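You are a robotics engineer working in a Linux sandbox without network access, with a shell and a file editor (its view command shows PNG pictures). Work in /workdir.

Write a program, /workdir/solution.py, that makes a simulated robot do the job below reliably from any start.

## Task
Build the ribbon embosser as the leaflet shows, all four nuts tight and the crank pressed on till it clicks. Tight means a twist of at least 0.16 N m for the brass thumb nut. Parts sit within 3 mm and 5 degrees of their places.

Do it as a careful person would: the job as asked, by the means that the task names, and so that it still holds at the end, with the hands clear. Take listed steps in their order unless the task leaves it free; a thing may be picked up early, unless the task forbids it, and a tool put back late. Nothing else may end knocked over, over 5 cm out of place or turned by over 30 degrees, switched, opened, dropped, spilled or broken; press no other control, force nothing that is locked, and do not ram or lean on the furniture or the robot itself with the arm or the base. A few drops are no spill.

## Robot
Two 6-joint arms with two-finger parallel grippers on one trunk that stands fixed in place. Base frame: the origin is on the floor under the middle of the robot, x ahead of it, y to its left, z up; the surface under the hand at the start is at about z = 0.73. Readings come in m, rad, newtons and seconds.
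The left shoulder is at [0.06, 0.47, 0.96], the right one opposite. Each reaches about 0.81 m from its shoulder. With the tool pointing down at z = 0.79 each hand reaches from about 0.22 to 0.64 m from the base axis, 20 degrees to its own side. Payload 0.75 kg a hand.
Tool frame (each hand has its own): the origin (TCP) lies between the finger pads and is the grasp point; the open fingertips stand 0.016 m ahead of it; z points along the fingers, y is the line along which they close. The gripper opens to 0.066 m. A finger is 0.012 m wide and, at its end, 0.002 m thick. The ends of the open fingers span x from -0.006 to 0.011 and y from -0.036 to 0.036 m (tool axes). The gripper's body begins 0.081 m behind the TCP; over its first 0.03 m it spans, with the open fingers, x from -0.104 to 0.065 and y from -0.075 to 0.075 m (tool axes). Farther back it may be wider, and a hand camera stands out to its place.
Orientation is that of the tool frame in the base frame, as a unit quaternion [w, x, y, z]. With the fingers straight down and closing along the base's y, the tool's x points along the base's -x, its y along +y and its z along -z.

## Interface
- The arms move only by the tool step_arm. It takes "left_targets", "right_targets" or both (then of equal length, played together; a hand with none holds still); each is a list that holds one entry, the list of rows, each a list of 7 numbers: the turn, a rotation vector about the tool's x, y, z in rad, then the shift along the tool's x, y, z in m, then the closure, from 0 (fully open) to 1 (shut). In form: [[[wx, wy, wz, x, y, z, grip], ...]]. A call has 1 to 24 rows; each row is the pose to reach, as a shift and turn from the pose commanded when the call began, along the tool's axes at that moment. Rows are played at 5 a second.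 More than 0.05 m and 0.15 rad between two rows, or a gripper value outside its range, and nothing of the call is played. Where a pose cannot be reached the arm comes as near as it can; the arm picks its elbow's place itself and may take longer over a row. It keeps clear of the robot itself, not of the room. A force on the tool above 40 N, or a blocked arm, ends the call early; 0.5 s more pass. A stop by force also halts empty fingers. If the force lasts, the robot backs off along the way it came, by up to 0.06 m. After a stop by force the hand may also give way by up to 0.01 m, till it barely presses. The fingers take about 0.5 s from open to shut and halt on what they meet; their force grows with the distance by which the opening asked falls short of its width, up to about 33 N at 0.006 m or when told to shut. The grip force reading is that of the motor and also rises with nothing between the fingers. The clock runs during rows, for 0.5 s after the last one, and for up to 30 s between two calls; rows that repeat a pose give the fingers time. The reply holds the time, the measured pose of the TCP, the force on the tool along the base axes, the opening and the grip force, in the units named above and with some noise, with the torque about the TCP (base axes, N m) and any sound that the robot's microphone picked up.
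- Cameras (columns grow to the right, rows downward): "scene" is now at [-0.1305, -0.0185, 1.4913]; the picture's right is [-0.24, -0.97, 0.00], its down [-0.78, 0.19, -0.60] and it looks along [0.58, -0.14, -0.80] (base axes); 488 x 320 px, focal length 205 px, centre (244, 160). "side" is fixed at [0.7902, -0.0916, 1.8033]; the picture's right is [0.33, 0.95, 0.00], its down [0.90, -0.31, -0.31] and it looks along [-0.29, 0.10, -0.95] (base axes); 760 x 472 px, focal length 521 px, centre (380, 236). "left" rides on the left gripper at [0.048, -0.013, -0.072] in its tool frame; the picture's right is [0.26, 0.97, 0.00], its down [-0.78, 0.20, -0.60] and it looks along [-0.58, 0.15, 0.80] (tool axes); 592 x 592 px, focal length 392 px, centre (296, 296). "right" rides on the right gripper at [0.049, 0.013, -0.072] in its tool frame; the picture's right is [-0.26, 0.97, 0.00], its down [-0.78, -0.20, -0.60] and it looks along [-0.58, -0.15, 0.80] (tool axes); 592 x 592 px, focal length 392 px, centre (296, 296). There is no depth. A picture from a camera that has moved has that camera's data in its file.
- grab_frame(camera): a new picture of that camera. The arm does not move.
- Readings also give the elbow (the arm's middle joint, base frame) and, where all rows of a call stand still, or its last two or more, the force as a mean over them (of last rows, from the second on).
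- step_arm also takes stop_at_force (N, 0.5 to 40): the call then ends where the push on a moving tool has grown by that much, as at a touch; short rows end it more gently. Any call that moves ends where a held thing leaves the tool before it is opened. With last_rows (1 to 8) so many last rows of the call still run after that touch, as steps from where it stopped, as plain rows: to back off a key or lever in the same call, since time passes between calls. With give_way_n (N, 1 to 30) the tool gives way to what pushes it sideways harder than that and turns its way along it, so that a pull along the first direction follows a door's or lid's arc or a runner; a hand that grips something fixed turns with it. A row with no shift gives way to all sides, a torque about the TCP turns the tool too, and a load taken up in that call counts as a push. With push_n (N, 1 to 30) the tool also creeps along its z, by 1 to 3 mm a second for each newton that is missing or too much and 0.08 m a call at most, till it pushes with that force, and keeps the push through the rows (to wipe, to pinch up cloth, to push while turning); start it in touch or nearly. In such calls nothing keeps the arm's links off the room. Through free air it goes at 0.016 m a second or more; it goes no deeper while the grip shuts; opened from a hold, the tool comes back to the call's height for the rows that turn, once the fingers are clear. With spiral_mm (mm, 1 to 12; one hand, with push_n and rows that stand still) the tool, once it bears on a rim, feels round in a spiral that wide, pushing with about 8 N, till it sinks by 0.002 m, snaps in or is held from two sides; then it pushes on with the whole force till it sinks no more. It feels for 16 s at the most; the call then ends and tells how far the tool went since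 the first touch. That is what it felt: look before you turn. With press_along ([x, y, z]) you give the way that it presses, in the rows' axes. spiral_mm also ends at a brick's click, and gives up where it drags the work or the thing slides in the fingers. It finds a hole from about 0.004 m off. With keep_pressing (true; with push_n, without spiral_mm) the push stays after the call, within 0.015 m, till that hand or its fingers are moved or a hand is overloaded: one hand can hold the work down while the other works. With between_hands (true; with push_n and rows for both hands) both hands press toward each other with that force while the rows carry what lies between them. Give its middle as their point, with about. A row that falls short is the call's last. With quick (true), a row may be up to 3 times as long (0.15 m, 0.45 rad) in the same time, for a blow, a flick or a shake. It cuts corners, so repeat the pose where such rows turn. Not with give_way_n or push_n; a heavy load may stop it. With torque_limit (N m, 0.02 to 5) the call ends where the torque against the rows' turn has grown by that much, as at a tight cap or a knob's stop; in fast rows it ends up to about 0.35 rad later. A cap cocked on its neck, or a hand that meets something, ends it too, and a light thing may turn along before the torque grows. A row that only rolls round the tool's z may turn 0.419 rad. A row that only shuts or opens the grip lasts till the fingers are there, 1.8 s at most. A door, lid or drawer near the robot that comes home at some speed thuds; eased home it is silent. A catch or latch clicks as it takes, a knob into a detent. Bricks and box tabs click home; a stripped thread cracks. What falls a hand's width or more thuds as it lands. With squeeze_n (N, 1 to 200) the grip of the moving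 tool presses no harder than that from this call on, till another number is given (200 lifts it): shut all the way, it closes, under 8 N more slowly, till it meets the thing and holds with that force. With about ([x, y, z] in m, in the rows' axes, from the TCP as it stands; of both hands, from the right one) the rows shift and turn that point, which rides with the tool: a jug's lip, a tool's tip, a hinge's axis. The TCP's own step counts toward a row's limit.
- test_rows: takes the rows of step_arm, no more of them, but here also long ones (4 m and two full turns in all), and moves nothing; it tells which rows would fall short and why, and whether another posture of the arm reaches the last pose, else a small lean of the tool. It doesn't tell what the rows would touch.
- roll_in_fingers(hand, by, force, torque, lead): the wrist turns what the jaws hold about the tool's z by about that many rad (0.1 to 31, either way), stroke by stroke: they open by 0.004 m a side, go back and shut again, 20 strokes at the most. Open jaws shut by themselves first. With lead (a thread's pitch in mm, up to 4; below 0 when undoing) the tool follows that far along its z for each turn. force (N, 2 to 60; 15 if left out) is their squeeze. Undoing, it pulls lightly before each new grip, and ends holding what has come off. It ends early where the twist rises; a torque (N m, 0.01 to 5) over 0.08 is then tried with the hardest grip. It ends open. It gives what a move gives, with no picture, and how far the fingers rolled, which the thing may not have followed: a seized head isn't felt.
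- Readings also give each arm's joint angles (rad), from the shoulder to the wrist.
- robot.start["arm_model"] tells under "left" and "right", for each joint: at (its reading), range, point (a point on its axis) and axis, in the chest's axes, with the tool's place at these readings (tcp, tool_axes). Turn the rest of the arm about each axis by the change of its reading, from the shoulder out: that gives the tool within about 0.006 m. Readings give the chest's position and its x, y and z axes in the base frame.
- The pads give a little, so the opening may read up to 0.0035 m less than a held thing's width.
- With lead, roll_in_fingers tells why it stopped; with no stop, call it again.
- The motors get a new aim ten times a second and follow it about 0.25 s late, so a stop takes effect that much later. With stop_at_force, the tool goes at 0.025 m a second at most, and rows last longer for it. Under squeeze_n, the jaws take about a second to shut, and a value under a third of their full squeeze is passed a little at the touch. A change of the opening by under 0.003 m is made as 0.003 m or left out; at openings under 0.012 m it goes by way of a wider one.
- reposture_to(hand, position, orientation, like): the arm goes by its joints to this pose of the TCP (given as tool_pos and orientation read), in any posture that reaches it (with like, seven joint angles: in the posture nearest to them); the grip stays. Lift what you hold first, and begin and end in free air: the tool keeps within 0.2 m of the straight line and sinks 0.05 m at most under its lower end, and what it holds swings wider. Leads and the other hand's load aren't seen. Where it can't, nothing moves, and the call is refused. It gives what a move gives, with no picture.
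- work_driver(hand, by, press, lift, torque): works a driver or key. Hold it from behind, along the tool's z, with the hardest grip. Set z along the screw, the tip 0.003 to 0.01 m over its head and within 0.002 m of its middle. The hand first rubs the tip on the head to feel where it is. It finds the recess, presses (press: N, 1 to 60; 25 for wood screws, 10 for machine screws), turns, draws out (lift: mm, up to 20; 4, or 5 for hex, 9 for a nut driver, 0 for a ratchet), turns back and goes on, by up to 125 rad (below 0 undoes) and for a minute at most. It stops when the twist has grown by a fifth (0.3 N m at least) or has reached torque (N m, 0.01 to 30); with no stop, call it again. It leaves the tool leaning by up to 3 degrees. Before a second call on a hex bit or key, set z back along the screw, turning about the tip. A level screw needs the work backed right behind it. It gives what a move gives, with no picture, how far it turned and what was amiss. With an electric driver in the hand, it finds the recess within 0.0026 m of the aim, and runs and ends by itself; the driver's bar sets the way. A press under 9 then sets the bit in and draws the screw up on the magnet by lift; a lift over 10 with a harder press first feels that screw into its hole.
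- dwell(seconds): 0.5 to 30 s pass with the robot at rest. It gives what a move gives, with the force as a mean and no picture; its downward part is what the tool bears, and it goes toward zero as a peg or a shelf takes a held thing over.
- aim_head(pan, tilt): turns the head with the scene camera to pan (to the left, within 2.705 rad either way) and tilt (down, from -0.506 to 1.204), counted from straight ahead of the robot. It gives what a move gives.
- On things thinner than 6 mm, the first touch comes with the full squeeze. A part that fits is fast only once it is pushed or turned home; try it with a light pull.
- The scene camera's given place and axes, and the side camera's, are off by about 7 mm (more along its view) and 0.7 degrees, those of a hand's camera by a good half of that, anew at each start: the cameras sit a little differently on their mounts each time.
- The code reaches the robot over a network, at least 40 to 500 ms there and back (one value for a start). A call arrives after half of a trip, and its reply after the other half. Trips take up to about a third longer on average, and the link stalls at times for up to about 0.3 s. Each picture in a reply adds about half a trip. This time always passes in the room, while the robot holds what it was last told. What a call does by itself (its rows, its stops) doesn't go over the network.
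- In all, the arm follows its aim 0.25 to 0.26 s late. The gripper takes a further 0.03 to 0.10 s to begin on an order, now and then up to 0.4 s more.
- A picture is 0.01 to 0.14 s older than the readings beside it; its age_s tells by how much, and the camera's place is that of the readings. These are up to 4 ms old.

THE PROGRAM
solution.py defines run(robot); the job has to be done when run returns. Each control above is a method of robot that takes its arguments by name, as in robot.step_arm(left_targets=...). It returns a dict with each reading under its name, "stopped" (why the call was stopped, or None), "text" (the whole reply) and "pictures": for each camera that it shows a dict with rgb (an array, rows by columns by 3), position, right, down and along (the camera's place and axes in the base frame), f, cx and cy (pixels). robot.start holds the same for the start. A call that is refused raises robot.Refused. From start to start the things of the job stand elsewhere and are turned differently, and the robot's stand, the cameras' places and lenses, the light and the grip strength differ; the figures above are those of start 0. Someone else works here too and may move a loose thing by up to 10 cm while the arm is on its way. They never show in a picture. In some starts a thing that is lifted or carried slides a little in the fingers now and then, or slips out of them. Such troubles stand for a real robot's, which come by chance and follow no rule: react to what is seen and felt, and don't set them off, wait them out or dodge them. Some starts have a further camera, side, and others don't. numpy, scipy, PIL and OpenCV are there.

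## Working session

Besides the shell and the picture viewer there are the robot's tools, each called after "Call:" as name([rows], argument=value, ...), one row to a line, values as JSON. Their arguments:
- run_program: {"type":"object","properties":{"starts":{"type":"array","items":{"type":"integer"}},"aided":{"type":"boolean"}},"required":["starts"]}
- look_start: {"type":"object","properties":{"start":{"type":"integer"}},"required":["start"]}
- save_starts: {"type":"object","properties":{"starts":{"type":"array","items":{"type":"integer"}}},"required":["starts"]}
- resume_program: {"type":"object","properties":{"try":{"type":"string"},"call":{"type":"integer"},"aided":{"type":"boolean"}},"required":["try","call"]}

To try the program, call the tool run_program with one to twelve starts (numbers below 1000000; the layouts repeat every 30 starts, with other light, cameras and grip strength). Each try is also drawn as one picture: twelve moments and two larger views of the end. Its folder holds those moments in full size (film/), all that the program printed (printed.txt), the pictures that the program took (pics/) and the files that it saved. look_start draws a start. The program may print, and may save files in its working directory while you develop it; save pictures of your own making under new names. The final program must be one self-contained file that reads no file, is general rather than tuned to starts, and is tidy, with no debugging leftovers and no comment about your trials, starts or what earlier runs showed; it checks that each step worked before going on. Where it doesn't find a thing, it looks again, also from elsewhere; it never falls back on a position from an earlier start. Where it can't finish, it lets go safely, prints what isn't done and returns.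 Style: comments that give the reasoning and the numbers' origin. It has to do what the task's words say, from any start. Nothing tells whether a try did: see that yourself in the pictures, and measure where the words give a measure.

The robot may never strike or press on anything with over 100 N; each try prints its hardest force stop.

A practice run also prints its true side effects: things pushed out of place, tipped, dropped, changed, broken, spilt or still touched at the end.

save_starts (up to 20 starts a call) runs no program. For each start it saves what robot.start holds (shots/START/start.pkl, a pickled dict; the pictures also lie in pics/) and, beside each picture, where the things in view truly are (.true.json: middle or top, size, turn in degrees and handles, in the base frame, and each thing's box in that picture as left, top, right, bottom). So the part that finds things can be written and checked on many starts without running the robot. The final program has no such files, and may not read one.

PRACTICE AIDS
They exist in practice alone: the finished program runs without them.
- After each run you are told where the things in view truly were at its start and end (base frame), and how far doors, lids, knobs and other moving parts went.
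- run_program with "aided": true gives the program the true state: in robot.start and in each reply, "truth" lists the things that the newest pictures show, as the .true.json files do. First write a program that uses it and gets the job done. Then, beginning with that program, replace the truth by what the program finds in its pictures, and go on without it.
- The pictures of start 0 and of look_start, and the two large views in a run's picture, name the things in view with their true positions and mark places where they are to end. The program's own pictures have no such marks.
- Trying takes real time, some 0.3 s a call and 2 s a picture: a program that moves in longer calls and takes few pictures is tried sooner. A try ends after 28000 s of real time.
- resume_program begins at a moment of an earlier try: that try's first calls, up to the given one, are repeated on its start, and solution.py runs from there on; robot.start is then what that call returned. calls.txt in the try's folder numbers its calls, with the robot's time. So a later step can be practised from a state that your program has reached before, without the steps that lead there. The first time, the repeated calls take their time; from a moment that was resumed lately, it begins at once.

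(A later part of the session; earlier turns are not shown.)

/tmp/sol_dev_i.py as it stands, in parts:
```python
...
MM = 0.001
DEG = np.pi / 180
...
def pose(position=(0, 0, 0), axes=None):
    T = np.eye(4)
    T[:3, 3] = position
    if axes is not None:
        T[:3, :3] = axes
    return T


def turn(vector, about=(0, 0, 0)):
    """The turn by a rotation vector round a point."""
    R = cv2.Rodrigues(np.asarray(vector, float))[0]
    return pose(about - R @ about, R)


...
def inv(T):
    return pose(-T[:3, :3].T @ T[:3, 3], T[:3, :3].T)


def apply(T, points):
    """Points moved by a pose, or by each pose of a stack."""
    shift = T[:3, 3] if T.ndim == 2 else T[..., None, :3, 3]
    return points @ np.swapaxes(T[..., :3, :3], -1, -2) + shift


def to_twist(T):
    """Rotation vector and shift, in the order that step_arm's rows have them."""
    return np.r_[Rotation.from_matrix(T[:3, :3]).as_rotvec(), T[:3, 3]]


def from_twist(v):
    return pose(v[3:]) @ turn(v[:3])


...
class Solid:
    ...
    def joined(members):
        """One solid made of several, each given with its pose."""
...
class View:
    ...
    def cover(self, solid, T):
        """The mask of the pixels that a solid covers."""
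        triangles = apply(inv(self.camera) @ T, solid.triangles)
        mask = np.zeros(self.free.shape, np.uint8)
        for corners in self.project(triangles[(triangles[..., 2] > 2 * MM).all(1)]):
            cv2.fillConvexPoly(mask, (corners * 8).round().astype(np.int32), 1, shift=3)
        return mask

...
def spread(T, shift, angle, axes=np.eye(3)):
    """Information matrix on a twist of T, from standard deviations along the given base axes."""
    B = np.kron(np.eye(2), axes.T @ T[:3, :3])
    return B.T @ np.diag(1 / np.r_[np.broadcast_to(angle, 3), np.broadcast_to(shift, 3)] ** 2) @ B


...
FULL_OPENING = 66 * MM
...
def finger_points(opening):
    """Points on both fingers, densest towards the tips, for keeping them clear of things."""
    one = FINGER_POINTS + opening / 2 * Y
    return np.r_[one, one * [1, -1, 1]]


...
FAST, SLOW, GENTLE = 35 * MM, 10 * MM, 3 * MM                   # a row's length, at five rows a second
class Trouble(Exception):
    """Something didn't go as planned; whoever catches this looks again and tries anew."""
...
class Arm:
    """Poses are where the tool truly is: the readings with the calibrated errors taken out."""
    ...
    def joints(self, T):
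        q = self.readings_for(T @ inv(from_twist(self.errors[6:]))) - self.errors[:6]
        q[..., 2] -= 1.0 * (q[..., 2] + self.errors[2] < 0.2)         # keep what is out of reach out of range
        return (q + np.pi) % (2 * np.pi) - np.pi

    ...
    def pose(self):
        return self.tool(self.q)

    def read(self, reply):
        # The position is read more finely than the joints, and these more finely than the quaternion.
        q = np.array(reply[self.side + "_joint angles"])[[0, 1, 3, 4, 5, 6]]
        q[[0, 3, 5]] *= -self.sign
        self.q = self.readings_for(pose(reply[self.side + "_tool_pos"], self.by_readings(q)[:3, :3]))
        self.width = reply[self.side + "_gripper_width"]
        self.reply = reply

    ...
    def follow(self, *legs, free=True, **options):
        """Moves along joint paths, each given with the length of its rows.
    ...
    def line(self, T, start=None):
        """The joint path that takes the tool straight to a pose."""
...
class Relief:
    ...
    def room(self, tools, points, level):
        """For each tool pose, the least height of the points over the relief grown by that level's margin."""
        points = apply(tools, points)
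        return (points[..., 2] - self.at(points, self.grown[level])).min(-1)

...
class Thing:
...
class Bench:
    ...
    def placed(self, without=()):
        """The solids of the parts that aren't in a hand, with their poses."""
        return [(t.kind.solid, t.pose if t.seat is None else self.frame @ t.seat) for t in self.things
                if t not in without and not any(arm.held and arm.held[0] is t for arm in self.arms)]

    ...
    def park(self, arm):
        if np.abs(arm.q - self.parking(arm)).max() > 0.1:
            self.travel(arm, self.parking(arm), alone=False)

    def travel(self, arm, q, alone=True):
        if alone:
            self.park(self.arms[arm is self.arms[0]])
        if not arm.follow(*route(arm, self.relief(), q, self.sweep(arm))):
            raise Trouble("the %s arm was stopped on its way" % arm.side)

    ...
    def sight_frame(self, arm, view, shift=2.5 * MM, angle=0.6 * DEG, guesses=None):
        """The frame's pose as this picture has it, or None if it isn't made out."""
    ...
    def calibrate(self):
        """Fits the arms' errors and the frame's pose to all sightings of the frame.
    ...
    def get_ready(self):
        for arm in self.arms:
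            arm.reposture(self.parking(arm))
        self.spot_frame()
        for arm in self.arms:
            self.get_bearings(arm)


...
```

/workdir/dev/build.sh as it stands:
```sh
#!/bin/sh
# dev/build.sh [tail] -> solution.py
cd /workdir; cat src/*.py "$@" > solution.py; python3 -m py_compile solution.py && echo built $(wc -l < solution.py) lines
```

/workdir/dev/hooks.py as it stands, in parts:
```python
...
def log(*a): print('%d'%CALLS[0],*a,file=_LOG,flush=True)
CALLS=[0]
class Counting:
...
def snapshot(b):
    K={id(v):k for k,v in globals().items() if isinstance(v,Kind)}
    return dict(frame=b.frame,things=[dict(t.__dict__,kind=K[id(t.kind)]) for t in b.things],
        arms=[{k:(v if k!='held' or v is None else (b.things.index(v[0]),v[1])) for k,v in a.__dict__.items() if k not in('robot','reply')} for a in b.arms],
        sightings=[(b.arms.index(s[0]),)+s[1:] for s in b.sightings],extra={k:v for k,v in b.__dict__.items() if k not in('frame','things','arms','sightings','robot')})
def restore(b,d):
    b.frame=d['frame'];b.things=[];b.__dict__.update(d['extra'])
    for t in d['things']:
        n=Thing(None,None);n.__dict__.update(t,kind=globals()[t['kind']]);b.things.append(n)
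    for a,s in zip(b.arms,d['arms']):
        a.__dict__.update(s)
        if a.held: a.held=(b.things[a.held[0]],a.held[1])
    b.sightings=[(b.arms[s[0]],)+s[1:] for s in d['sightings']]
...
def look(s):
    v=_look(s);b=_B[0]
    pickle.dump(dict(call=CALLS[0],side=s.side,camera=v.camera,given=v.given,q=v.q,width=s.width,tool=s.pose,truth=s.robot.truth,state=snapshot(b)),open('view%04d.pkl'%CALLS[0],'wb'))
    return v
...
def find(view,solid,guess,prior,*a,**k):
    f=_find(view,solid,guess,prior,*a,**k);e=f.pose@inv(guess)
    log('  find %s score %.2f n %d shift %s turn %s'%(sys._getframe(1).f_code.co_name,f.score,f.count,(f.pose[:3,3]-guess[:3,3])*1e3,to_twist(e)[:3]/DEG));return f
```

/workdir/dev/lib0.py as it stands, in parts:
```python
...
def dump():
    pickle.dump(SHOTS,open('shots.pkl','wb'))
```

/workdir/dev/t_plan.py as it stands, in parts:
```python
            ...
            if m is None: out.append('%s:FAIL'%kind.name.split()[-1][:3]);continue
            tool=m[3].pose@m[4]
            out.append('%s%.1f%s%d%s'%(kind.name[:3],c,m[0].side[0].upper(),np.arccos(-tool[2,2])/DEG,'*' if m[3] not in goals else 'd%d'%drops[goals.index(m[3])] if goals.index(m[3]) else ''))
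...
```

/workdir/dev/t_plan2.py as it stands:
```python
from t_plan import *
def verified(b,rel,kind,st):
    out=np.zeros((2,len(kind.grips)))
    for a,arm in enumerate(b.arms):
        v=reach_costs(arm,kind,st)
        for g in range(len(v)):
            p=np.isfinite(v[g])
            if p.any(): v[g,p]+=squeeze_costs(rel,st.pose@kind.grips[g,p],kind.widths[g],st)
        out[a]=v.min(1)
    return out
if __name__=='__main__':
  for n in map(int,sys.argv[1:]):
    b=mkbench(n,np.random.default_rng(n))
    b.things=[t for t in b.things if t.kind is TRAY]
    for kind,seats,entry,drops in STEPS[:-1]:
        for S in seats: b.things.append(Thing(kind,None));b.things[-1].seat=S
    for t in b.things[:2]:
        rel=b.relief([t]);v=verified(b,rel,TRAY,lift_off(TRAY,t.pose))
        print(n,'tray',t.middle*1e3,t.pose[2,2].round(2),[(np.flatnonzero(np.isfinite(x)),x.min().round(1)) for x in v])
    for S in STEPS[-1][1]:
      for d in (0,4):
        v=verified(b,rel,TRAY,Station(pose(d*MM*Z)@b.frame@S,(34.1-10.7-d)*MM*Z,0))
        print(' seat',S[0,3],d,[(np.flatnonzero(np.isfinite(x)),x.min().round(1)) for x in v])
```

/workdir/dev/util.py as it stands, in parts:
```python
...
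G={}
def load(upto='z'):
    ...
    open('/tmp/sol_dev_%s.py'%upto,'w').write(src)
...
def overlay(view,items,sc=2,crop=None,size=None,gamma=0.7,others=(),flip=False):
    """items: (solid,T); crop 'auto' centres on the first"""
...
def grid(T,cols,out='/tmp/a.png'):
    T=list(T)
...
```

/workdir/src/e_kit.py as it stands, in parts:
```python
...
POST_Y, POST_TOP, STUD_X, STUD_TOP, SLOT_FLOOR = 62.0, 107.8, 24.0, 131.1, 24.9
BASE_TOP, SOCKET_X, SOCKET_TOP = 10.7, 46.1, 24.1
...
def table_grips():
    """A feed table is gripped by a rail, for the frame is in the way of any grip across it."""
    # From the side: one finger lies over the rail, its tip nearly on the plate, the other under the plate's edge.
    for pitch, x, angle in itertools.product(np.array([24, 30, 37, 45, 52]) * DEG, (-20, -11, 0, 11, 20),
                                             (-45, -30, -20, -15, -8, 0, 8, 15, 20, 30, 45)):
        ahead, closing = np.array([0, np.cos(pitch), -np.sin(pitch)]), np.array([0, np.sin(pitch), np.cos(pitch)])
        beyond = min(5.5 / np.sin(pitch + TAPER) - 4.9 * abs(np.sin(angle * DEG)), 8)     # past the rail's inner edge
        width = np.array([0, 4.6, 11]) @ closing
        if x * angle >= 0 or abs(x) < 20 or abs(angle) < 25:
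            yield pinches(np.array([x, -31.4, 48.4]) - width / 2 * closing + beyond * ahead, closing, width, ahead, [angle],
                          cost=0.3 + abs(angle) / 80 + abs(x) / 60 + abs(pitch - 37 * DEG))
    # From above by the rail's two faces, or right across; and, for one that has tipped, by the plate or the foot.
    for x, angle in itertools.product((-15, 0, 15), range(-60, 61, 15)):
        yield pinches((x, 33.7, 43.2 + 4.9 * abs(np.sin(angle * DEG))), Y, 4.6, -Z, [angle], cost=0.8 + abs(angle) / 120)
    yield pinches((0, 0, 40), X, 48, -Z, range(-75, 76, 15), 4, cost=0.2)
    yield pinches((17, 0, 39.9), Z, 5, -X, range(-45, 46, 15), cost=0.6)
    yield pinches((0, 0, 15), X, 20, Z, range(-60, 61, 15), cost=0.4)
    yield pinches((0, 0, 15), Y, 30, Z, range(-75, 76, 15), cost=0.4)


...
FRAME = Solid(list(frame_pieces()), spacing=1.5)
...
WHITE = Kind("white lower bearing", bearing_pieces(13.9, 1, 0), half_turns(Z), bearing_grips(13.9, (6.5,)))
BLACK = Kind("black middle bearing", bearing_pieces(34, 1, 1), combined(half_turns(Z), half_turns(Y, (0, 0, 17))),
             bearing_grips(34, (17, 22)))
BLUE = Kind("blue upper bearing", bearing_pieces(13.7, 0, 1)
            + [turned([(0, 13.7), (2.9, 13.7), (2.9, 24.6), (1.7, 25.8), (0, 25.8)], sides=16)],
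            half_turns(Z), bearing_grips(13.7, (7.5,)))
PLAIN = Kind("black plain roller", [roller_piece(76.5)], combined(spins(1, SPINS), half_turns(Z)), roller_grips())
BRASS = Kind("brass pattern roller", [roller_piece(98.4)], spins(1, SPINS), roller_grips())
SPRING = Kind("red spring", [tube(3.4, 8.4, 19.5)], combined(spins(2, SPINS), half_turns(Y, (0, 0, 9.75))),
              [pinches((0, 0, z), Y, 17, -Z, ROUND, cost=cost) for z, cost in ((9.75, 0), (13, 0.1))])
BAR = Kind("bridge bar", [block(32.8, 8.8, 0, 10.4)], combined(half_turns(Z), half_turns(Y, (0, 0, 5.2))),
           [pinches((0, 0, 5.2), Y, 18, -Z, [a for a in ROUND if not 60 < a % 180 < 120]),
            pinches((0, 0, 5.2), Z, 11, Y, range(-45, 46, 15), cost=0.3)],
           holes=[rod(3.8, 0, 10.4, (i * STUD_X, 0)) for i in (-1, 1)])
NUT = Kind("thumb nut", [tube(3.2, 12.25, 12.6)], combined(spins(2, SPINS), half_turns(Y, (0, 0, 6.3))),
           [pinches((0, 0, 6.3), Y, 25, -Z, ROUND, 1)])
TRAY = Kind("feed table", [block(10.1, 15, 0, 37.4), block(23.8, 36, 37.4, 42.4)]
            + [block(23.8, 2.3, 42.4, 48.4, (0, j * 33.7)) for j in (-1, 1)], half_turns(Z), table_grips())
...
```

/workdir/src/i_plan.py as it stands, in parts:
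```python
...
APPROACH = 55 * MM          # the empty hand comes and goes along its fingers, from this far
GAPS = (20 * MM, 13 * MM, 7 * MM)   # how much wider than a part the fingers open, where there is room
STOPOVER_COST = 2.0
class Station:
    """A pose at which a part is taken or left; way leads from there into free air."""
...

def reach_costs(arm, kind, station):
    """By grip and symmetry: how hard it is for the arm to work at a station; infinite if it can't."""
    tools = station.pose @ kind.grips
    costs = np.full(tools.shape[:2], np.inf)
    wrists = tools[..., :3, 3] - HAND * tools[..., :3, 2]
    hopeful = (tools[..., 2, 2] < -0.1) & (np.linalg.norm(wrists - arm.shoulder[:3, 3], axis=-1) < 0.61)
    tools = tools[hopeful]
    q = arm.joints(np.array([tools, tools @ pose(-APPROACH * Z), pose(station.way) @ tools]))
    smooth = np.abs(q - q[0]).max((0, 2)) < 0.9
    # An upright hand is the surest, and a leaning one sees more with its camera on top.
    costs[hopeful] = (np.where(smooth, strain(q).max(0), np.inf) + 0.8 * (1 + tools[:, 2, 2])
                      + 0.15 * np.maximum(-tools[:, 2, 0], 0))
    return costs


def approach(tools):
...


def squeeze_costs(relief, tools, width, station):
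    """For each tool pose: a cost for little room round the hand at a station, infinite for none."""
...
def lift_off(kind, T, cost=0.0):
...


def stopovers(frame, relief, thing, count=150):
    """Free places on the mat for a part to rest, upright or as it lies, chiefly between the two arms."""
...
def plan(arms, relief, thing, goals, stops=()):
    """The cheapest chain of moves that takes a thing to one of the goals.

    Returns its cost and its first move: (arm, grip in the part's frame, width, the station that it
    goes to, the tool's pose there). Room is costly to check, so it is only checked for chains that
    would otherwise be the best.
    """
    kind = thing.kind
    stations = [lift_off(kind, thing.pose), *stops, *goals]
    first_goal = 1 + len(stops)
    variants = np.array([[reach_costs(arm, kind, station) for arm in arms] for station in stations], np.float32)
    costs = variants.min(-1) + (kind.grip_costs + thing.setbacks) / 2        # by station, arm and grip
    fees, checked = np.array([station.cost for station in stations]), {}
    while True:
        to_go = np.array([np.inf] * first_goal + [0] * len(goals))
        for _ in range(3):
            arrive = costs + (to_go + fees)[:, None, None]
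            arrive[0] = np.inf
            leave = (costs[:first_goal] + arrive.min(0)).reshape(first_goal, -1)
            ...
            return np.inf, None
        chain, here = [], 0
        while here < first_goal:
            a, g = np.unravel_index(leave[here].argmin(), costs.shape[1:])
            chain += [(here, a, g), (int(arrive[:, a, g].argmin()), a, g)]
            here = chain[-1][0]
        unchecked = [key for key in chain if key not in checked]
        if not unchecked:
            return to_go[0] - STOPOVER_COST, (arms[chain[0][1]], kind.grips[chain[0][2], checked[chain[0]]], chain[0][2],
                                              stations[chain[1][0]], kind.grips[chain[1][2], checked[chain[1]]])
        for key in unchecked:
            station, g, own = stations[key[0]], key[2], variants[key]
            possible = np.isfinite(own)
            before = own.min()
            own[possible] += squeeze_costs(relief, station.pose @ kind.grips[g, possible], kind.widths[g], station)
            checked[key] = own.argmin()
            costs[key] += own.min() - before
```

```bash
cd /workdir; python3 - <<'E'
p='/workdir/src/i_plan.py';s=open(p).read()
s=s.replace('''def reach_costs(arm, kind, station):
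    """By grip and symmetry: how hard it is for the arm to work at a station; infinite if it can't."""
    tools = station.pose @ kind.grips
    costs = np.full(tools.shape[:2], np.inf)
''','''def reach_costs(arm, grips, station):
    """For each grip: how hard it is for the arm to work at a station; infinite if it can't."""
    tools = station.pose @ grips
    costs = np.full(tools.shape[:-2], np.inf)
''')
s=s.replace("reach_costs(arm, kind, station) for arm","reach_costs(arm, kind.grips, station) for arm")
s=s.replace('''    Returns its cost and its first move: (arm, grip in the part's frame, width, the station that it
    goes to, the tool's pose there). Room is costly to check, so it is only checked for chains that
    would otherwise be the best.
''','''    Returns its cost and its first move: (arm, grip's number, symmetry's number, where to). Room is
    costly to check, so it is only checked for chains that would otherwise be the best.
''')
s=s.replace('''            return to_go[0] - STOPOVER_COST, (arms[chain[0][1]], kind.grips[chain[0][2], checked[chain[0]]], chain[0][2],
                                              stations[chain[1][0]], kind.grips[chain[1][2], checked[chain[1]]])
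''','''            _, a, g = chain[0]
            return to_go[0] - STOPOVER_COST, (arms[a], g, checked[chain[0]], stations[chain[1][0]])
''')
s+='''

def destination(arm, relief, stations):
    """The best of the stations for what the arm holds, as it holds it: (station, the part's pose there)."""
    thing, in_hand = arm.held
    grips = thing.kind.symmetries @ inv(in_hand)
    costs = np.array([reach_costs(arm, grips, station) + station.cost for station in stations])
    best = np.inf, None, None
    for k in np.argsort(costs, axis=None):
        station, symmetry = stations[k // len(grips)], k % len(grips)
        if costs.flat[k] >= best[0]:
            break
        cost = costs.flat[k] + squeeze_costs(relief, station.pose @ grips[[symmetry]], arm.width, station)[0]
        if cost < best[0]:
            best = cost, station, station.pose @ thing.kind.symmetries[symmetry]
    return best[1:]


def widest_opening(relief, tool, width):
    """How far the fingers may open round a part of that width."""
    for gap in GAPS:
        opening = min(width + gap, FULL_OPENING)
        if relief.room(approach(tool), finger_points(opening), 0).min() > 1 * MM:
            break
    return opening
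'''
open(p,'w').write(s)
p='/workdir/src/e_kit.py';s=open(p).read()
s=s.replace("(-20, -11, 0, 11, 20),\n                                             (-45, -30, -20, -15, -8, 0, 8, 15, 20, 30, 45))","(-21, -11, 0, 11, 21),\n                                             (-45, -30, -20, -14, -7, 0, 7, 14, 20, 30, 45))")
open(p,'w').write(s)
E
sed -i 's/tool=m\[3\].pose@m\[4\]/tool=t.pose@kind.grips[m[1],m[2]]/' dev/t_plan.py; sed -i 's/reach_costs(arm,kind,st)/reach_costs(arm,kind.grips,st)/' dev/t_plan2.py
cat > src/k_handling.py <<'E'


# ---------------------------------------------------------------- taking and leaving parts

HOVER = 14 * MM         # a part is lined up this far short of its seat's mouth


class Seat:
    """Where a part belongs in the frame.

    It comes in along -axis and meets the mouth depth mm before it is home. It may be let go the
    drops short of home, where the fingers have no room to follow it.
    """

    def __init__(self, kind, name, place, depth, drops=(0,), axis=Z, axes=None):
        self.kind, self.name, self.pose = kind, name, pose(np.array(place) * MM, axes)
        self.depth, self.drops, self.axis = depth * MM, np.array(drops) * MM, axis

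    def stations(self, frame):
        axis = frame[:3, :3] @ self.axis
        return [Station(pose(drop * axis) @ frame @ self.pose, (self.depth + HOVER - drop) * axis, drop / (25 * MM))
                for drop in self.drops]


class Handler(Bench):
    def neighbours(self, thing, frame=None):
        """What may hide a part of this thing."""
        near = [(solid, T) for solid, T in self.placed([thing]) + [(FRAME, self.frame)]
                if np.linalg.norm(apply(T, solid.corners).mean(0) - thing.middle) < 0.14]
        return near if frame is None else [(solid, frame @ inv(self.frame) @ T) for solid, T in near]

    def refit(self, view, thing, shift, angle):
        """Corrects the pose of a lying thing from a close picture. False if it isn't there."""
        prior = spread(thing.pose, np.array([1, 1, 0.6]) * shift, np.array([0.4, 0.4, 1]) * angle)
        fit = find(view, thing.kind.solid, thing.pose, prior, self.neighbours(thing))
        if fit.score > 0.4:
            thing.pose = fit.pose
        return fit.score > 0.4

    def check_hold(self, arm, view, shift=1.5 * MM, angle=2 * DEG):
        """Corrects the held part's pose in the hand: it may have slid, or swung round the closing line."""
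        thing, in_hand = arm.held
        for doubt in (1, 3):
            guess = arm.pose @ in_hand
            prior = spread(guess, np.array([doubt, 0.3, doubt]) * shift, np.array([1, 2 * doubt, 1]) * angle, arm.pose[:3, :3])
            fit = find(view, thing.kind.solid, guess, prior)
            if fit.score > 0.4:
                arm.held, thing.pose = (thing, inv(arm.pose) @ fit.pose), fit.pose
                return
        raise Trouble("the %s isn't seen in the fingers" % thing.kind.name)

    def take(self, arm, thing, number, symmetry):
        kind = thing.kind
        grip, width = kind.grips[number, symmetry], kind.widths[number]
        thing.setbacks[number] += 0.3
        self.park(self.arms[arm is self.arms[0]])
        arm.opening = widest_opening(self.relief([thing]), thing.pose @ grip, width)
        self.travel(arm, arm.joints(thing.pose @ grip @ pose(-APPROACH * Z)))
        for back, shift, angle in ((25 * MM, 4 * MM, 6 * DEG), (10 * MM, 1.5 * MM, 2 * DEG)):
            if not self.refit(arm.look(), thing, shift, angle):
                raise Trouble("the %s is no longer where it was" % kind.name)
            arm.follow((arm.line(thing.pose @ grip @ pose(-back * Z)), SLOW))
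        arm.follow((arm.line(thing.pose @ grip), GENTLE * 1.5), free=False)
        if np.linalg.norm(arm.miss()) > 1.5 * MM:
            arm.follow((arm.line(thing.pose @ grip), GENTLE), free=False)
        # Shutting centres the part between the fingers and turns it parallel to them.
        off = to_twist(inv(arm.pose) @ thing.pose @ grip) * [1, 1, 0, 1, 0, 1]
        arm.grip(0)
        arm.held = thing, from_twist(off) @ inv(grip)
        thing.seat = None
        if not -5 * MM < arm.width - width < 3 * MM:
            raise Trouble("the fingers didn't shut on the %s as they should" % kind.name)
        arm.follow((arm.line(pose(lift_off(kind, thing.pose).way) @ arm.pose), GENTLE * 1.5), free=False)
        self.check_hold(arm, arm.look())

    def bring(self, arm, T, step=GENTLE * 1.5, free=True):
        """Moves the held part straight to a pose. Returns what is still missing to there."""
        arm.follow((arm.line(T @ inv(arm.held[1])), step), free=free)
        return T[:3, 3] - (arm.pose @ arm.held[1])[:3, 3]

    def let_go(self, arm):
        thing, in_hand = arm.held
        thing.pose = arm.pose @ in_hand
        arm.grip(widest_opening(self.relief(), arm.pose, arm.width + 1 * MM))
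        arm.held = None
        arm.follow((arm.line(arm.pose @ pose(-15 * MM * Z)), GENTLE * 1.5), (arm.line(arm.pose @ pose(-APPROACH * Z))[-1:], SLOW))

    def set_down(self, arm, station, T):
        thing = arm.held[0]
        self.travel(arm, arm.joints(pose(station.way) @ T @ inv(arm.held[1])))
        self.check_hold(arm, arm.look())
        self.bring(arm, pose(5 * MM * Z) @ T)
        self.bring(arm, pose(-2 * MM * Z) @ T, GENTLE, free=False)
        self.let_go(arm)
        thing.pose = T

    def line_up(self, arm, seat, home, height):
        """Brings the held part to that height before its seat, and returns the frame as seen from there."""
        view = arm.look()
        self.check_hold(arm, view)
        frame = self.sight_frame(arm, view)
        frame = self.frame if frame is None else frame
        self.bring(arm, frame @ pose(height * seat.axis) @ home)
        return frame

    def insert(self, arm, seat, home, drop):
        """Slides the held part into its seat, till it is drop short of home."""
        for attempt in range(4):
            self.line_up(arm, seat, home, seat.depth + 8 * MM)
            frame = self.line_up(arm, seat, home, seat.depth + 3 * MM)
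            axis = frame[:3, :3] @ seat.axis
            end = drop if drop else -2 * MM
            for height in [*np.arange(seat.depth - 9 * MM, end + 5 * MM, -20 * MM), end]:
                miss = self.bring(arm, frame @ pose(height * seat.axis) @ home, GENTLE, free=False)
                log('   insert', round(height * 1e3, 1), 'miss', miss * 1e3)
                if -miss @ axis > 5.5 * MM:
                    break
            else:
                return frame
            self.bring(arm, frame @ pose((seat.depth + HOVER) * seat.axis) @ home, free=False)
        raise Trouble("the %s doesn't go in" % seat.name)

    def is_home(self, arm, thing, seat, home):
        view = arm.look()
        frame = self.sight_frame(arm, view)
        frame = self.frame if frame is None else frame
        fit = find(view, thing.kind.solid, frame @ home, spread(frame @ home, 2 * MM, 3 * DEG), self.neighbours(thing, frame))
        off = to_twist(inv(home) @ inv(frame) @ fit.pose)
        log('   home?', fit.score, off[:3] / DEG, off[3:] / MM)
        return fit.score > 0.35

    def fit_part(self, seat):
        while True:
            goals, plans = seat.stations(self.frame), []
            loose = [t for t in self.things if t.kind is seat.kind and t.seat is None]
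            for thing in loose:
                plans.append((*plan(self.arms, self.relief([thing]), thing, goals), thing))
            if min(p[0] for p in plans) > STOPOVER_COST + 0.5:
                for thing in loose:
                    relief = self.relief([thing])
                    plans.append((*plan(self.arms, relief, thing, goals, stopovers(self.frame, relief, thing)), thing))
            cost, move, thing = min(plans, key=lambda p: p[0])
            if move is None:
                raise Trouble("the %s can't be brought to its seat" % seat.name)
            arm, number, symmetry, station = move
            log('PLAN', seat.name, round(cost, 2), arm.side, number, 'goal' if station in goals else station.pose[:3, 3] * 1e3)
            self.take(arm, thing, number, symmetry)
            station, T = destination(arm, self.relief(), goals if station in goals else [station])
            if station is None:
                raise Trouble("held askew")
            if station not in goals:
                self.set_down(arm, station, T)
                continue
            drop = seat.drops[goals.index(station)]
            home = pose(-drop * seat.axis) @ inv(self.frame) @ T
            self.travel(arm, arm.joints(pose(station.way) @ T @ inv(arm.held[1])))
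            if seat.kind is NUT:
                return arm, home
            self.insert(arm, seat, home, drop)
            self.let_go(arm)
            thing.pose = self.frame @ home
            self.is_home(arm, thing, seat, home)
            thing.seat = home
            self.calibrate()
            return


SIDES = (("left", POST_Y), ("right", -POST_Y))
SEATS = [*(Seat(WHITE, side + " white bearing", (0, y, SLOT_FLOOR), 83, (0, 10, 20)) for side, y in SIDES),
         Seat(PLAIN, "black roller", (0, 0, 38.5), 74, (0, 3)),
         *(Seat(BLACK, side + " black bearing", (0, y, 38.8), 69, (0, 8, 16)) for side, y in SIDES),
         Seat(BRASS, "brass roller", (0, 0, 72.4), 40, (0, 3)),
         *(Seat(BLUE, side + " blue bearing", (0, y, 72.8), 35, (0, 5, 10, 16)) for side, y in SIDES),
         *(Seat(SPRING, side + " spring", (0, y, 86.5), 21, (0, 4, 8)) for side, y in SIDES),
         *(Seat(BAR, side + " bridge bar", (0, y, POST_TOP), 23.3, (0, 6)) for side, y in SIDES),
         *(Seat(NUT, "%s %s nut" % (end, side), (x, y, 118.2), 12.9) for side, y in SIDES
           for end, x in (("far", STUD_X), ("near", -STUD_X))),
         *(Seat(TRAY, end + " feed table", (x, 0, BASE_TOP), 13.4, (0, 4)) for end, x in (("far", SOCKET_X), ("near", -SOCKET_X)))]
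E
cat > dev/tail_b.py <<'E'

KT={'white lower bearing':WHITE,'black middle bearing':BLACK,'blue upper bearing':BLUE,'red buffer spring':SPRING,'bridge bar':BAR,'feed table':TRAY,'black plain roller':PLAIN,'brass pattern roller':BRASS,'brass thumb nut':NUT}
def from_truth(b,tr):
    c=[t for t in tr if t['name']=='black plain roller']
    for t in tr:
        k=KT.get(t['name'])
        if k is None: continue
        c=np.array(t['centre']);yaw=t['yaw']*DEG+(np.pi/2 if k in(WHITE,BLACK,BLUE,TRAY,BAR) else 0)
        T=pose(c) if k is PLAIN else pose(c+[0,.011,0]) if k is BRASS else pose([c[0],c[1],t['foot_top_z'][0]])@turn(yaw*Z)
        n=Thing(k,T)
        if all(np.linalg.norm(o.middle-n.middle)>0.012 for o in b.things): b.things.append(n)
def save(b,name): pickle.dump(snapshot(b),open('state_%s_%d.pkl'%(name,CALLS[0]),'wb'));log('SAVED',name,CALLS[0])
def begin(robot,cls):
    import os
    b=_B[0]=cls(Counting(robot))
    if os.path.exists('/workdir/dev/resume.txt') and robot.start['clock']>1:
        f=open('/workdir/dev/resume.txt').read().strip()
        restore(b,pickle.load(open(f,'rb')));CALLS[0]=int(f.split('_')[-1][:-4]);return b,True
    return b,False
E
cat > dev/tail_c.py <<'E'
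def run(robot):
    b,resumed=begin(robot,Handler)
    if not resumed:
        from_truth(b,robot.start['truth']);things=b.things;b.things=[]
        b.get_ready();b.things=things
        log('frame',to_twist(b.frame)*[57.3,57.3,57.3,1e3,1e3,1e3])
        for a in b.arms: log(a.errors*np.r_[[57.3]*9,[1e3]*3])
    try:
        for k,seat in enumerate(SEATS[:12]):
            if any(t.seat is not None and np.linalg.norm(apply(t.seat,t.kind.middle)-apply(seat.pose,seat.kind.middle))<0.004 for t in b.things): continue
            save(b,'s%d'%k);b.fit_part(seat)
        save(b,'s12')
    except Trouble as e: print('TROUBLE',e);log('TROUBLE',e)
E
python3 - <<'E'
p='/workdir/dev/hooks.py';s=open(p).read()
s+='''_grip=Arm.grip
def grip(s,o,**k):
    _grip(s,o,**k)
    if o==0: log('  grip width %.1f force %.1f'%(s.width*1e3,s.reply[s.side+'_finger_force']),'miss',s.pose[:3,:3].T@s.miss()*1e3,'lean %.0f'%(np.arccos(-s.pose[2,2])/DEG))
Arm.grip=grip
'''
open(p,'w').write(s)
E
dev/build.sh dev/hooks.py dev/tail_b.py dev/tail_c.py
```

```text
built 1488 lines
```

Call:
run_program(starts=[24], aided=true)

```text
start 24: the program ran to its end; ended at 542 s after 255 calls; force stops 0; side effects: em spring is still touched; picture: runs/014_start24/film.png
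truly, at the start (base frame, m): white lower bearing middle [0.294, 0.126, 0.746], turned -74.0 degrees; black middle bearing middle [0.361, -0.049, 0.756], turned 104.0 degrees; blue upper bearing middle [0.346, 0.025, 0.752], turned -138.0 degrees; red buffer spring middle [0.407, 0.151, 0.749], turned 23.0 degrees; bridge bar middle [0.312, -0.095, 0.744], turned -90.0 degrees; feed table middle [0.547, -0.205, 0.764], turned -90.0 degrees; white lower bearing middle [0.395, 0.269, 0.746], turned -162.0 degrees; black middle bearing middle [0.367, 0.19, 0.756], turned -18.0 degrees; blue upper bearing middle [0.303, 0.17, 0.752], turned -4.0 degrees; red buffer spring middle [0.274, -0.263, 0.749], turned -119.0 degrees; bridge bar middle [0.403, -0.184, 0.744], turned 157.0 degrees; feed table middle [0.591, -0.332, 0.764], turned -122.0 degrees; black plain roller middle [0.451, 0.162, 0.756], turned 0.0 degrees; brass pattern roller middle [0.536, 0.151, 0.756], turned 0.0 degrees; brass thumb nut middle [0.273, -0.189, 0.745], turned -67.0 degrees; brass thumb nut middle [0.361, -0.357, 0.745], turned 115.0 degrees
truly, at the end (base frame, m): white lower bearing middle [0.458, -0.112, 0.772], turned 90.0 degrees; black middle bearing middle [0.458, -0.113, 0.796], turned 90.0 degrees; blue upper bearing middle [0.458, 0.012, 0.826], turned -90.0 degrees; red buffer spring middle [0.408, 0.151, 0.763], turned 22.0 degrees; bridge bar middle [0.312, -0.095, 0.744], turned -90.0 degrees; feed table middle [0.547, -0.205, 0.764], turned -90.0 degrees; white lower bearing middle [0.457, 0.012, 0.772], turned -91.0 degrees; black middle bearing middle [0.458, 0.012, 0.796], turned 90.0 degrees; blue upper bearing middle [0.458, -0.113, 0.826], turned -90.0 degrees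; red buffer spring middle [0.274, -0.263, 0.749], turned -119.0 degrees; bridge bar middle [0.403, -0.184, 0.744], turned 157.0 degrees; feed table middle [0.591, -0.332, 0.764], turned -122.0 degrees; black plain roller middle [0.457, -0.05, 0.778], turned 0.0 degrees; brass pattern roller middle [0.458, -0.063, 0.812], turned 0.0 degrees; brass thumb nut middle [0.273, -0.189, 0.745], turned -67.0 degrees; brass thumb nut middle [0.361, -0.357, 0.745], turned 115.0 degrees
TROUBLE held askew
```

```bash
cd /workdir/runs/014_start24; grep -n "SAVED s0" log.txt; awk '/SAVED s0/{f=1} f' log.txt | sed 's/shift/s/; s/turn/t/; s/score/sc/; s/  */ /g; s/find //' | cut -c1-110 | head -150
```

```text
24:44 SAVED s0 44
44 SAVED s0 44
44 PLAN left white bearing 1.26 left 8 goal
48 refit sc 0.70 n 240 s [ 2.27 -1.67 0.38] t [ 0.25 0.08 -0.14]
50 refit sc 0.72 n 264 s [ 0.01 -0.08 -0.26] t [-0.01 0.04 -0.28]
53 grip width 22.7 force 31.2 miss [ 0.36 -0. -1.06] lean 40
55 check_hold sc 0.69 n 174 s [ 0.16 0.49 -0.54] t [-0.34 -0.46 -0.05]
58 check_hold sc 0.75 n 174 s [-0.46 -0.19 0.06] t [-0.2 0.65 -0.59]
58 <genexpr> sc 0.55 n 460 s [0.27 1.03 0.04] t [ 0.28 -0.13 -0.33]
60 check_hold sc 0.72 n 173 s [ 0.04 -0.04 -0.01] t [-0.09 -0.09 -0.07]
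60 <genexpr> sc 0.56 n 479 s [0.34 0.88 0.05] t [ 0.1 -0.1 -0.26]
62 insert 74.0 miss [ 0.56 0.56 -1.63]
63 insert 54.0 miss [ 0.64 0.67 -1.75]
64 insert 34.0 miss [ 0.69 0.58 -2.07]
65 insert 14.0 miss [1. 0.72 0.21]
66 insert -2.0 miss [ 0.57 0.65 -2.14]
69 <genexpr> sc 0.49 n 918 s [-0.09 0.34 0.24] t [-0.06 0.03 -0.11]
69 is_home sc 0.61 n 100 s [ 0.82 -0.62 -0.13] t [-0.78 0.01 0.25]
69 home? 0.6091825482787385 [-0.78 0.01 0.25] [ 0.82 -0.61 -0.13]
69 SAVED s1 69
69 PLAN right white bearing 3.18 left 0 [293.47 -25.64 739.37]
71 refit sc 0.77 n 236 s [ 1.98 -1.72 0.41] t [ 0.89 -0.86 0.03]
73 refit sc 0.70 n 265 s [-0.02 -0.05 -0.2 ] t [0.42 0.63 0.18]
76 grip width 22.7 force 31.1 miss [-0.58 0.88 -0.3 ] lean 1
78 check_hold sc 0.81 n 199 s [-0.01 0.01 -0.4 ] t [-1.07 0.42 0.14]
80 check_hold sc 0.69 n 201 s [-0.1 -0. -0.09] t [ 0.17 0.56 -0.29]
84 PLAN right white bearing 1.18 right 10 goal
89 refit sc 0.74 n 211 s [1.81 3.3 0.27] t [ 0.43 -0.52 -0.65]
91 refit sc 0.82 n 210 s [-0.31 -0.28 0.34] t [-0. 0.48 0.69]
95 grip width 22.7 force 30.8 miss [ 0.78 0.58 -0.5 ] lean 51
97 check_hold sc 0.85 n 153 s [0.23 0.37 0.1 ] t [ 0.09 -0.12 0.45]
100 check_hold sc 0.66 n 145 s [-0.79 0.1 -1.81] t [-0. 4.44 -0.05]
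100 <genexpr> sc 0.51 n 293 s [ 0.73 -0.45 -0.08] t [-0.29 -0.13 -0.11]
102 check_hold sc 0.58 n 152 s [0.18 0.04 0.01] t [-0.09 -0.17 0.26]
102 <genexpr> sc 0.62 n 296 s [0.72 0.23 0.15] t [-0.04 0.08 -0.28]
104 insert 74.0 miss [ 0.63 -0.46 0.18]
105 insert 54.0 miss [ 0.16 -0.54 -1.29]
106 insert 34.0 miss [0.87 0.14 1.04]
107 insert 14.0 miss [ 0.4 -0.11 0.28]
108 insert -2.0 miss [ 0.29 -1.07 -2.04]
111 <genexpr> sc 0.40 n 892 s [-0.73 1.12 0.08] t [ 0.37 -0.11 -0.76]
111 is_home sc 0.69 n 63 s [0.44 1.13 0.24] t [ 0.09 0.01 -1.05]
111 home? 0.686952690168919 [-0.09 -0.01 -1.05] [-0.43 -1.14 0.23]
111 SAVED s2 111
111 PLAN black roller 0.82 left 25 goal
115 refit sc 0.73 n 293 s [ 1.42 -2.31 -0.29] t [-0.22 1.28 -0.21]
117 refit sc 0.75 n 316 s [0. 0.01 0.08] t [ 0.01 0.35 -0.09]
120 grip width 33.2 force 31.2 miss [-0.6 1.32 -0.43] lean 10
122 check_hold sc 0.80 n 293 s [-0.12 1.48 0.05] t [0.01 3.11 0. ]
124 check_hold sc 0.79 n 294 s [-0.05 0.02 0.02] t [-0.03 -0.35 -0.06]
124 <genexpr> sc 0.46 n 882 s [-0.42 0.5 -0.25] t [ 0.02 0.07 -0.1 ]
126 check_hold sc 0.76 n 293 s [ 0.03 0.01 -0. ] t [ 0.06 0.44 -0.04]
126 <genexpr> sc 0.41 n 702 s [-0.25 0.69 0.19] t [-0.03 0. -0.03]
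128 insert 65.0 miss [ 0.66 -1.31 2.54]
129 insert 45.0 miss [ 0.26 -0.71 1.34]
130 insert 25.0 miss [ 1.18 -1.08 3.21]
131 insert 3.0 miss [ 1.48 -1.56 2.68]
134 <genexpr> sc 0.44 n 1349 s [-0.64 -0.21 -0.34] t [-0.17 0.17 -0.08]
134 is_home sc 0.83 n 281 s [ 0.18 -0.1 -0.28] t [ 0.05 -1.79 0.1 ]
134 home? 0.8290683609744114 [ 0.1 -1.79 0.05] [ 0.01 -0.1 -0.33]
134 SAVED s3 134
134 PLAN left black bearing 0.6 left 22 goal
137 refit sc 0.74 n 314 s [ 2.07 -2.33 0.13] t [ 0.23 -0.54 -0.04]
139 refit sc 0.69 n 370 s [-0.05 -0.17 0.05] t [ 0.25 0.11 -0.05]
142 grip width 22.7 force 30.9 miss [ 0.89 -1.84 -0.18] lean 19
144 check_hold sc 0.72 n 299 s [0.6 1.2 0.24] t [ 0.26 -0.08 -0.66]
147 check_hold sc 0.73 n 298 s [ 0.01 0. -0. ] t [ 0.07 -0.21 0.06]
147 <genexpr> sc 0.49 n 845 s [0.3 0.18 0.46] t [ 0.06 -0.16 0.21]
149 check_hold sc 0.78 n 298 s [ 0.09 0.04 -0.1 ] t [-0.08 0.05 0.06]
149 <genexpr> sc 0.50 n 858 s [0.38 0.32 0.3 ] t [-0.01 -0.14 0.16]
151 insert 60.0 miss [-0.23 0.31 1.38]
152 insert 40.0 miss [ 0.35 -0.19 2.8 ]
153 insert 20.0 miss [ 0.58 -0.48 2.11]
154 insert 8.0 miss [0.19 0.23 1.21]
157 <genexpr> sc 0.56 n 1266 s [-0.09 0. 0.13] t [-0.1 -0.03 0.15]
157 is_home sc 0.97 n 65 s [-1.35 4.84 -0.01] t [ 0.21 -0.33 6.22]
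157 home? 0.9655398203664824 [-0.22 0.33 6.22] [ 1.37 -4.84 -0. ]
157 SAVED s4 157
157 PLAN right black bearing 0.4 right 18 goal
160 refit sc 0.74 n 261 s [ 0.17 -1.38 0.89] t [ 0.07 0.1 -0.89]
162 refit sc 0.73 n 257 s [ 0.15 -0.04 -0.08] t [0.12 0.1 0.13]
166 grip width 22.4 force 30.9 miss [-0.63 0.81 -2.27] lean 1
168 check_hold sc 0.73 n 222 s [0.06 0.01 0.5 ] t [ 0.27 0.08 -0.09]
170 check_hold sc 0.79 n 221 s [ 0.07 -0.01 -0.19] t [-0.02 -0. -0.02]
170 <genexpr> sc 0.49 n 1259 s [-0.14 0.07 0.33] t [ 0.15 0.02 -0.09]
172 check_hold sc 0.79 n 221 s [-0. 0. 0.01] t [ 0.02 -0. 0.03]
172 <genexpr> sc 0.49 n 1243 s [-0.49 -0.09 0.34] t [ 0.11 0.13 -0.05]
174 insert 60.0 miss [ 0.15 -0.64 0.64]
175 insert 40.0 miss [ 0.21 0.36 -0.19]
176 insert 20.0 miss [0.25 0.45 1.36]
177 insert -2.0 miss [-0.41 -0.12 -1.87]
180 <genexpr> sc 0.50 n 1286 s [ 0.3 -0.08 0.01] t [ 0.12 -0.06 0.04]
180 is_home sc 0.70 n 139 s [ 0.71 0.12 -0.38] t [0.47 0.38 0.44]
180 home? 0.6972609906044663 [-0.46 -0.39 0.44] [-0.71 -0.13 -0.38]
180 SAVED s5 180
180 PLAN brass roller 0.37 left 25 goal
183 refit sc 0.70 n 290 s [ 1.5 -2.42 -0.24] t [-0.18 1.88 -0.37]
185 refit sc 0.67 n 322 s [-0.13 0.06 0.09] t [ 0.16 -0.67 0. ]
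188 grip width 33.5 force 31.1 miss [-0.36 1.82 -0.16] lean 10
190 check_hold sc 0.60 n 288 s [ 0.02 1.52 -0.19] t [-0.04 0.36 0.18]
193 check_hold sc 0.60 n 291 s [-0.26 0.03 0.02] t [ 0.04 4.2 -0.12]
193 <genexpr> sc 0.42 n 910 s [-0.13 0.2 0.3 ] t [-0.17 0.1 -0.05]
195 check_hold sc 0.56 n 290 s [ 0.04 0.01 -0. ] t [ 0.08 0.29 -0. ]
195 <genexpr> sc 0.45 n 870 s [-0.15 0.44 -0.01] t [0.17 0.34 0.39]
197 insert 31.0 miss [-0.74 0.25 -1.04]
198 insert 11.0 miss [-0.65 0.58 -0.51]
199 insert -2.0 miss [-0.28 0.65 -2.19]
202 <genexpr> sc 0.37 n 2055 s [-0.17 -0.59 0.81] t [-0.49 0.1 -0.06]
202 is_home sc 0.59 n 294 s [ 0.68 -1.4 0.43] t [-1.63 -1.19 -0.61]
202 home? 0.5907334739536201 [-1.71 -1.2 0.29] [ 0.81 -1.4 0.03]
202 SAVED s6 202
202 PLAN left blue bearing 0.7 left 4 goal
204 refit sc 0.74 n 252 s [ 1.28 -2.35 -0.2 ] t [ 0.74 -0.34 -0.66]
206 refit sc 0.65 n 288 s [ 0.1 0.11 -0.01] t [ 0.32 -0.26 0.14]
209 grip width 22.7 force 30.7 miss [1.13 0.73 0.23] lean 20
211 check_hold sc 0.67 n 232 s [-1.37 1.43 -0.06] t [-0.61 0.98 -0.21]
213 check_hold sc 0.70 n 233 s [-0.03 0.12 -0.18] t [ 0.71 -0.07 -0.16]
213 <genexpr> sc 0.39 n 828 s [ 1.1 0.33 -0.17] t [-0.06 0.2 0.33]
215 check_hold sc 0.67 n 232 s [ 0.07 0.06 -0.06] t [ 0.12 -0.03 0.2 ]
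215 <genexpr> sc 0.40 n 827 s [ 1.03 0.55 -0.26] t [-0.04 0.15 0.46]
217 insert 26.0 miss [ 0.75 -1.11 2.94]
218 insert 5.0 miss [ 0.1 -1.19 1.15]
221 <genexpr> sc 0.38 n 1219 s [-0.47 0.42 1.36] t [0.1 0.14 0.58]
221 is_home sc 0.58 n 87 s [0.47 1.14 0.69] t [1.52 0.22 0.21]
221 home? 0.5773840069675864 [1.52 0.23 0.21] [0.47 1.14 0.69]
221 SAVED s7 221
221 PLAN right blue bearing 0.97 right 5 goal
225 refit sc 0.82 n 201 s [ 0.8 -0.82 2.16] t [ 0.23 0.15 -0.19]
227 refit sc 0.75 n 242 s [ 0.02 0.03 -0.1 ] t [ 0.77 -0.1 -0.08]
230 grip width 22.7 force 30.8 miss [-0.75 -0.38 -0.81] lean 31
232 check_hold sc 0.81 n 138 s [-0.07 -0.38 0.08] t [-0.96 0.19 0.13]
235 check_hold sc 0.71 n 138 s [0.02 0.03 0.15] t [ 0.1 -0.04 -0.08]
235 <genexpr> sc 0.41 n 1259 s [0.21 0.46 0.99] t [ 0.24 0.06 -0.03]
237 check_hold sc 0.70 n 139 s [-0.19 -0.1 0.64] t [-0.04 0.32 -0.07]
237 <genexpr> sc 0.40 n 1212 s [-0.03 0.73 0.75] t [0.22 0.07 0.03]
239 insert 26.0 miss [1.03 0.03 0.59]
240 insert 10.0 miss [ 1.11 -0.34 0.66]
243 <genexpr> sc 0.38 n 1958 s [0.42 0.47 1.07] t [ 0.24 0.07 -0.06]
243 is_home sc 0.64 n 130 s [ 0.96 -0.6 0.83] t [-0.04 0.1 0.26]
243 home? 0.642077481240289 [-0.04 0.1 0.26] [ 0.97 -0.59 0.83]
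243 SAVED s8 243
243 PLAN left spring 0.53 left 21 goal
247 refit sc 0.79 n 91 s [-0.39 -0.35 0.27] t [ 4.07 4.47 -0.4 ]
249 refit sc 0.68 n 95 s [-0.46 1.11 -1.49] t [ 2.69 1.01 -0.85]
253 grip width 15.9 force 30.9 miss [0.34 0.66 1.69] lean 24
255 check_hold sc 0.81 n 73 s [0.83 0.65 1.43] t [ 3.02 -1.87 -0.65]
255 TROUBLE held askew
```

View /workdir/runs/014_start24/film.png

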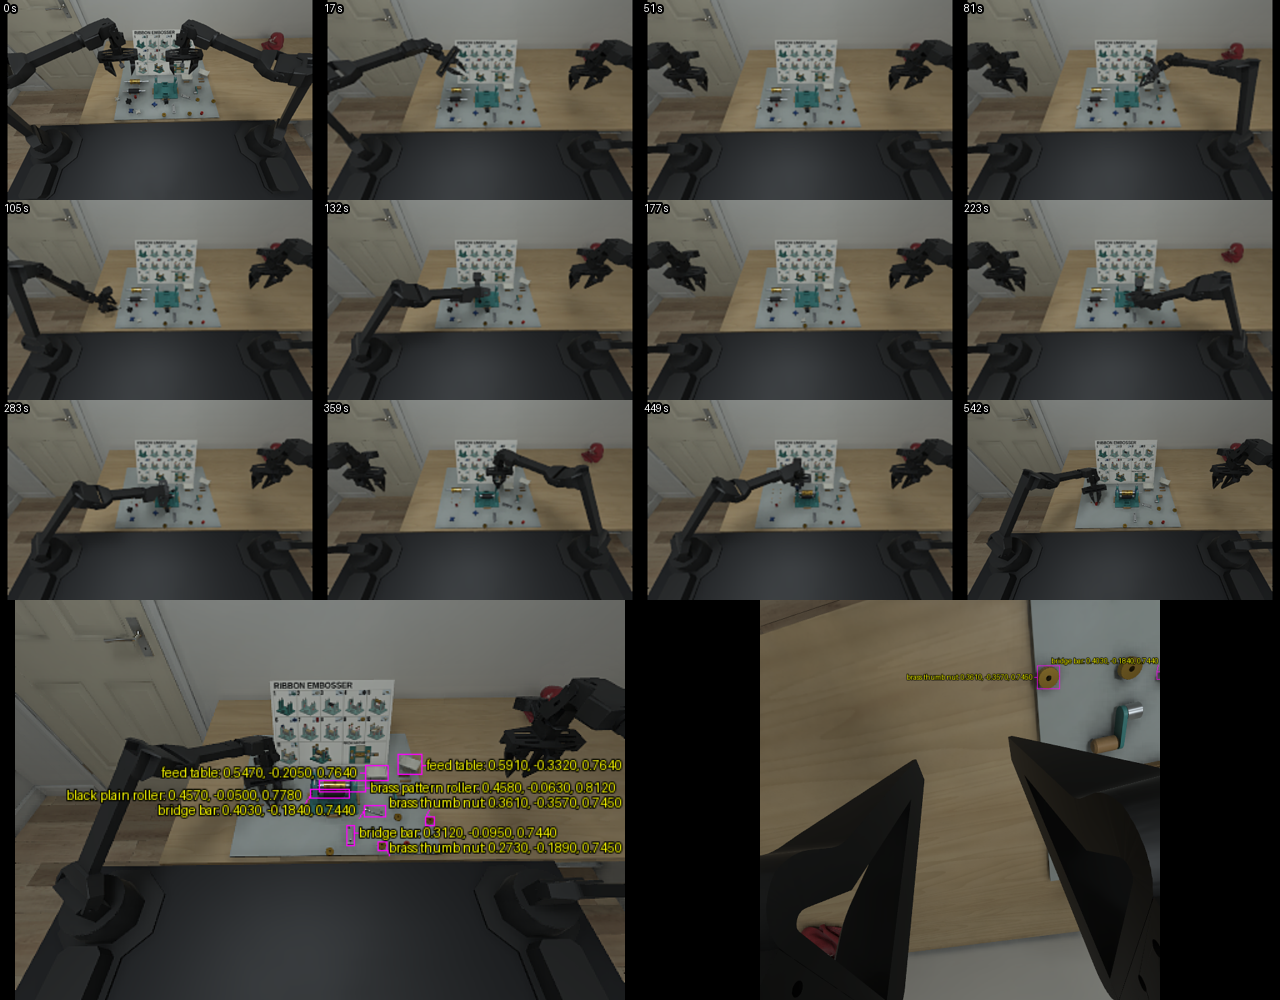

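```bash
cd /workdir/dev; cat >> util.py <<'E'
def loadview(run,call):
    """View + state dumped by hooks at that call"""
    import glob
    from PIL import Image
    d=glob.glob('/workdir/runs/%s*'%run)[0] if not run.startswith('/') else run
    v=pickle.load(open('%s/view%04d.pkl'%(d,call),'rb'))
    if 'pic' in v: pic=dict(v['pic'],rgb=cv2.imdecode(v['pic']['rgb'],1))
    else:
        best=None
        for f in glob.glob('%s/pics/*_%s.json'%(d,v['side'])):
            if 'true' in f: continue
            k=int(os.path.basename(f).split('_')[0])
            if abs(k-call)<=3:
                j=json.load(open(f));e=np.linalg.norm(np.array(j['position'])-v['given'][:3,3])+1e-6*abs(k-call)
                if best is None or e<best[0]: best=e,f,j
        pic=dict(best[2],rgb=np.array(Image.open(best[1][:-4]+'png').convert('RGB')))
    view=G['View'](pic);view.camera=v['camera'];view.q=v['q'];view.hand=(G['fingers'](v['width']),v['tool'])
    view.free=1.0-cv2.dilate(view.cover(*view.hand),np.ones((7,7))).astype(np.float32)
    st=v['state'];view.d=v;view.frame=st['frame']
    view.things=[dict(t,kind=G[t['kind']]) for t in st['things']]
    a=st['arms'][v['side']=='right'];view.arm=a
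    view.held=None if not a['held'] else (view.things[a['held'][0]]['kind'],v['tool']@a['held'][1])
    return view
def built(view):
    return G['Solid'].joined([(G['FRAME'],np.eye(4))]+[(t['kind'].solid,t['seat']) for t in view.things if t['seat'] is not None])
E
cat > v1.py <<'E'
from util import *
globals().update(load('k'))
T=[]
for c in (247,249,255):
    v=loadview('014',c)
    if v.held: k,P=v.held
    else: t=[t for t in v.things if t['kind'] is SPRING][0];k,P=t['kind'],t['pose']
    T.append(overlay(v,[(k.solid,P)],crop='auto',size=430,gamma=0.6))
for c in (157,213,243):
    v=loadview('014',c);T.append(overlay(v,[(built(v),v.frame)]+([(v.held[0].solid,v.held[1])] if v.held else []),size=430))
grid(T,3)
E
python3 v1.py
```

```text
Traceback (most recent call last):
  File "/workdir/dev/v1.py", line 10, in <module>
    v=loadview('014',c);T.append(overlay(v,[(built(v),v.frame)]+([(v.held[0].solid,v.held[1])] if v.held else []),size=430))
  File "/workdir/dev/util.py", line 52, in loadview
    pic=dict(best[2],rgb=np.array(Image.open(best[1][:-4]+'png').convert('RGB')))
             ~~~~^^^
TypeError: 'NoneType' object is not subscriptable
```

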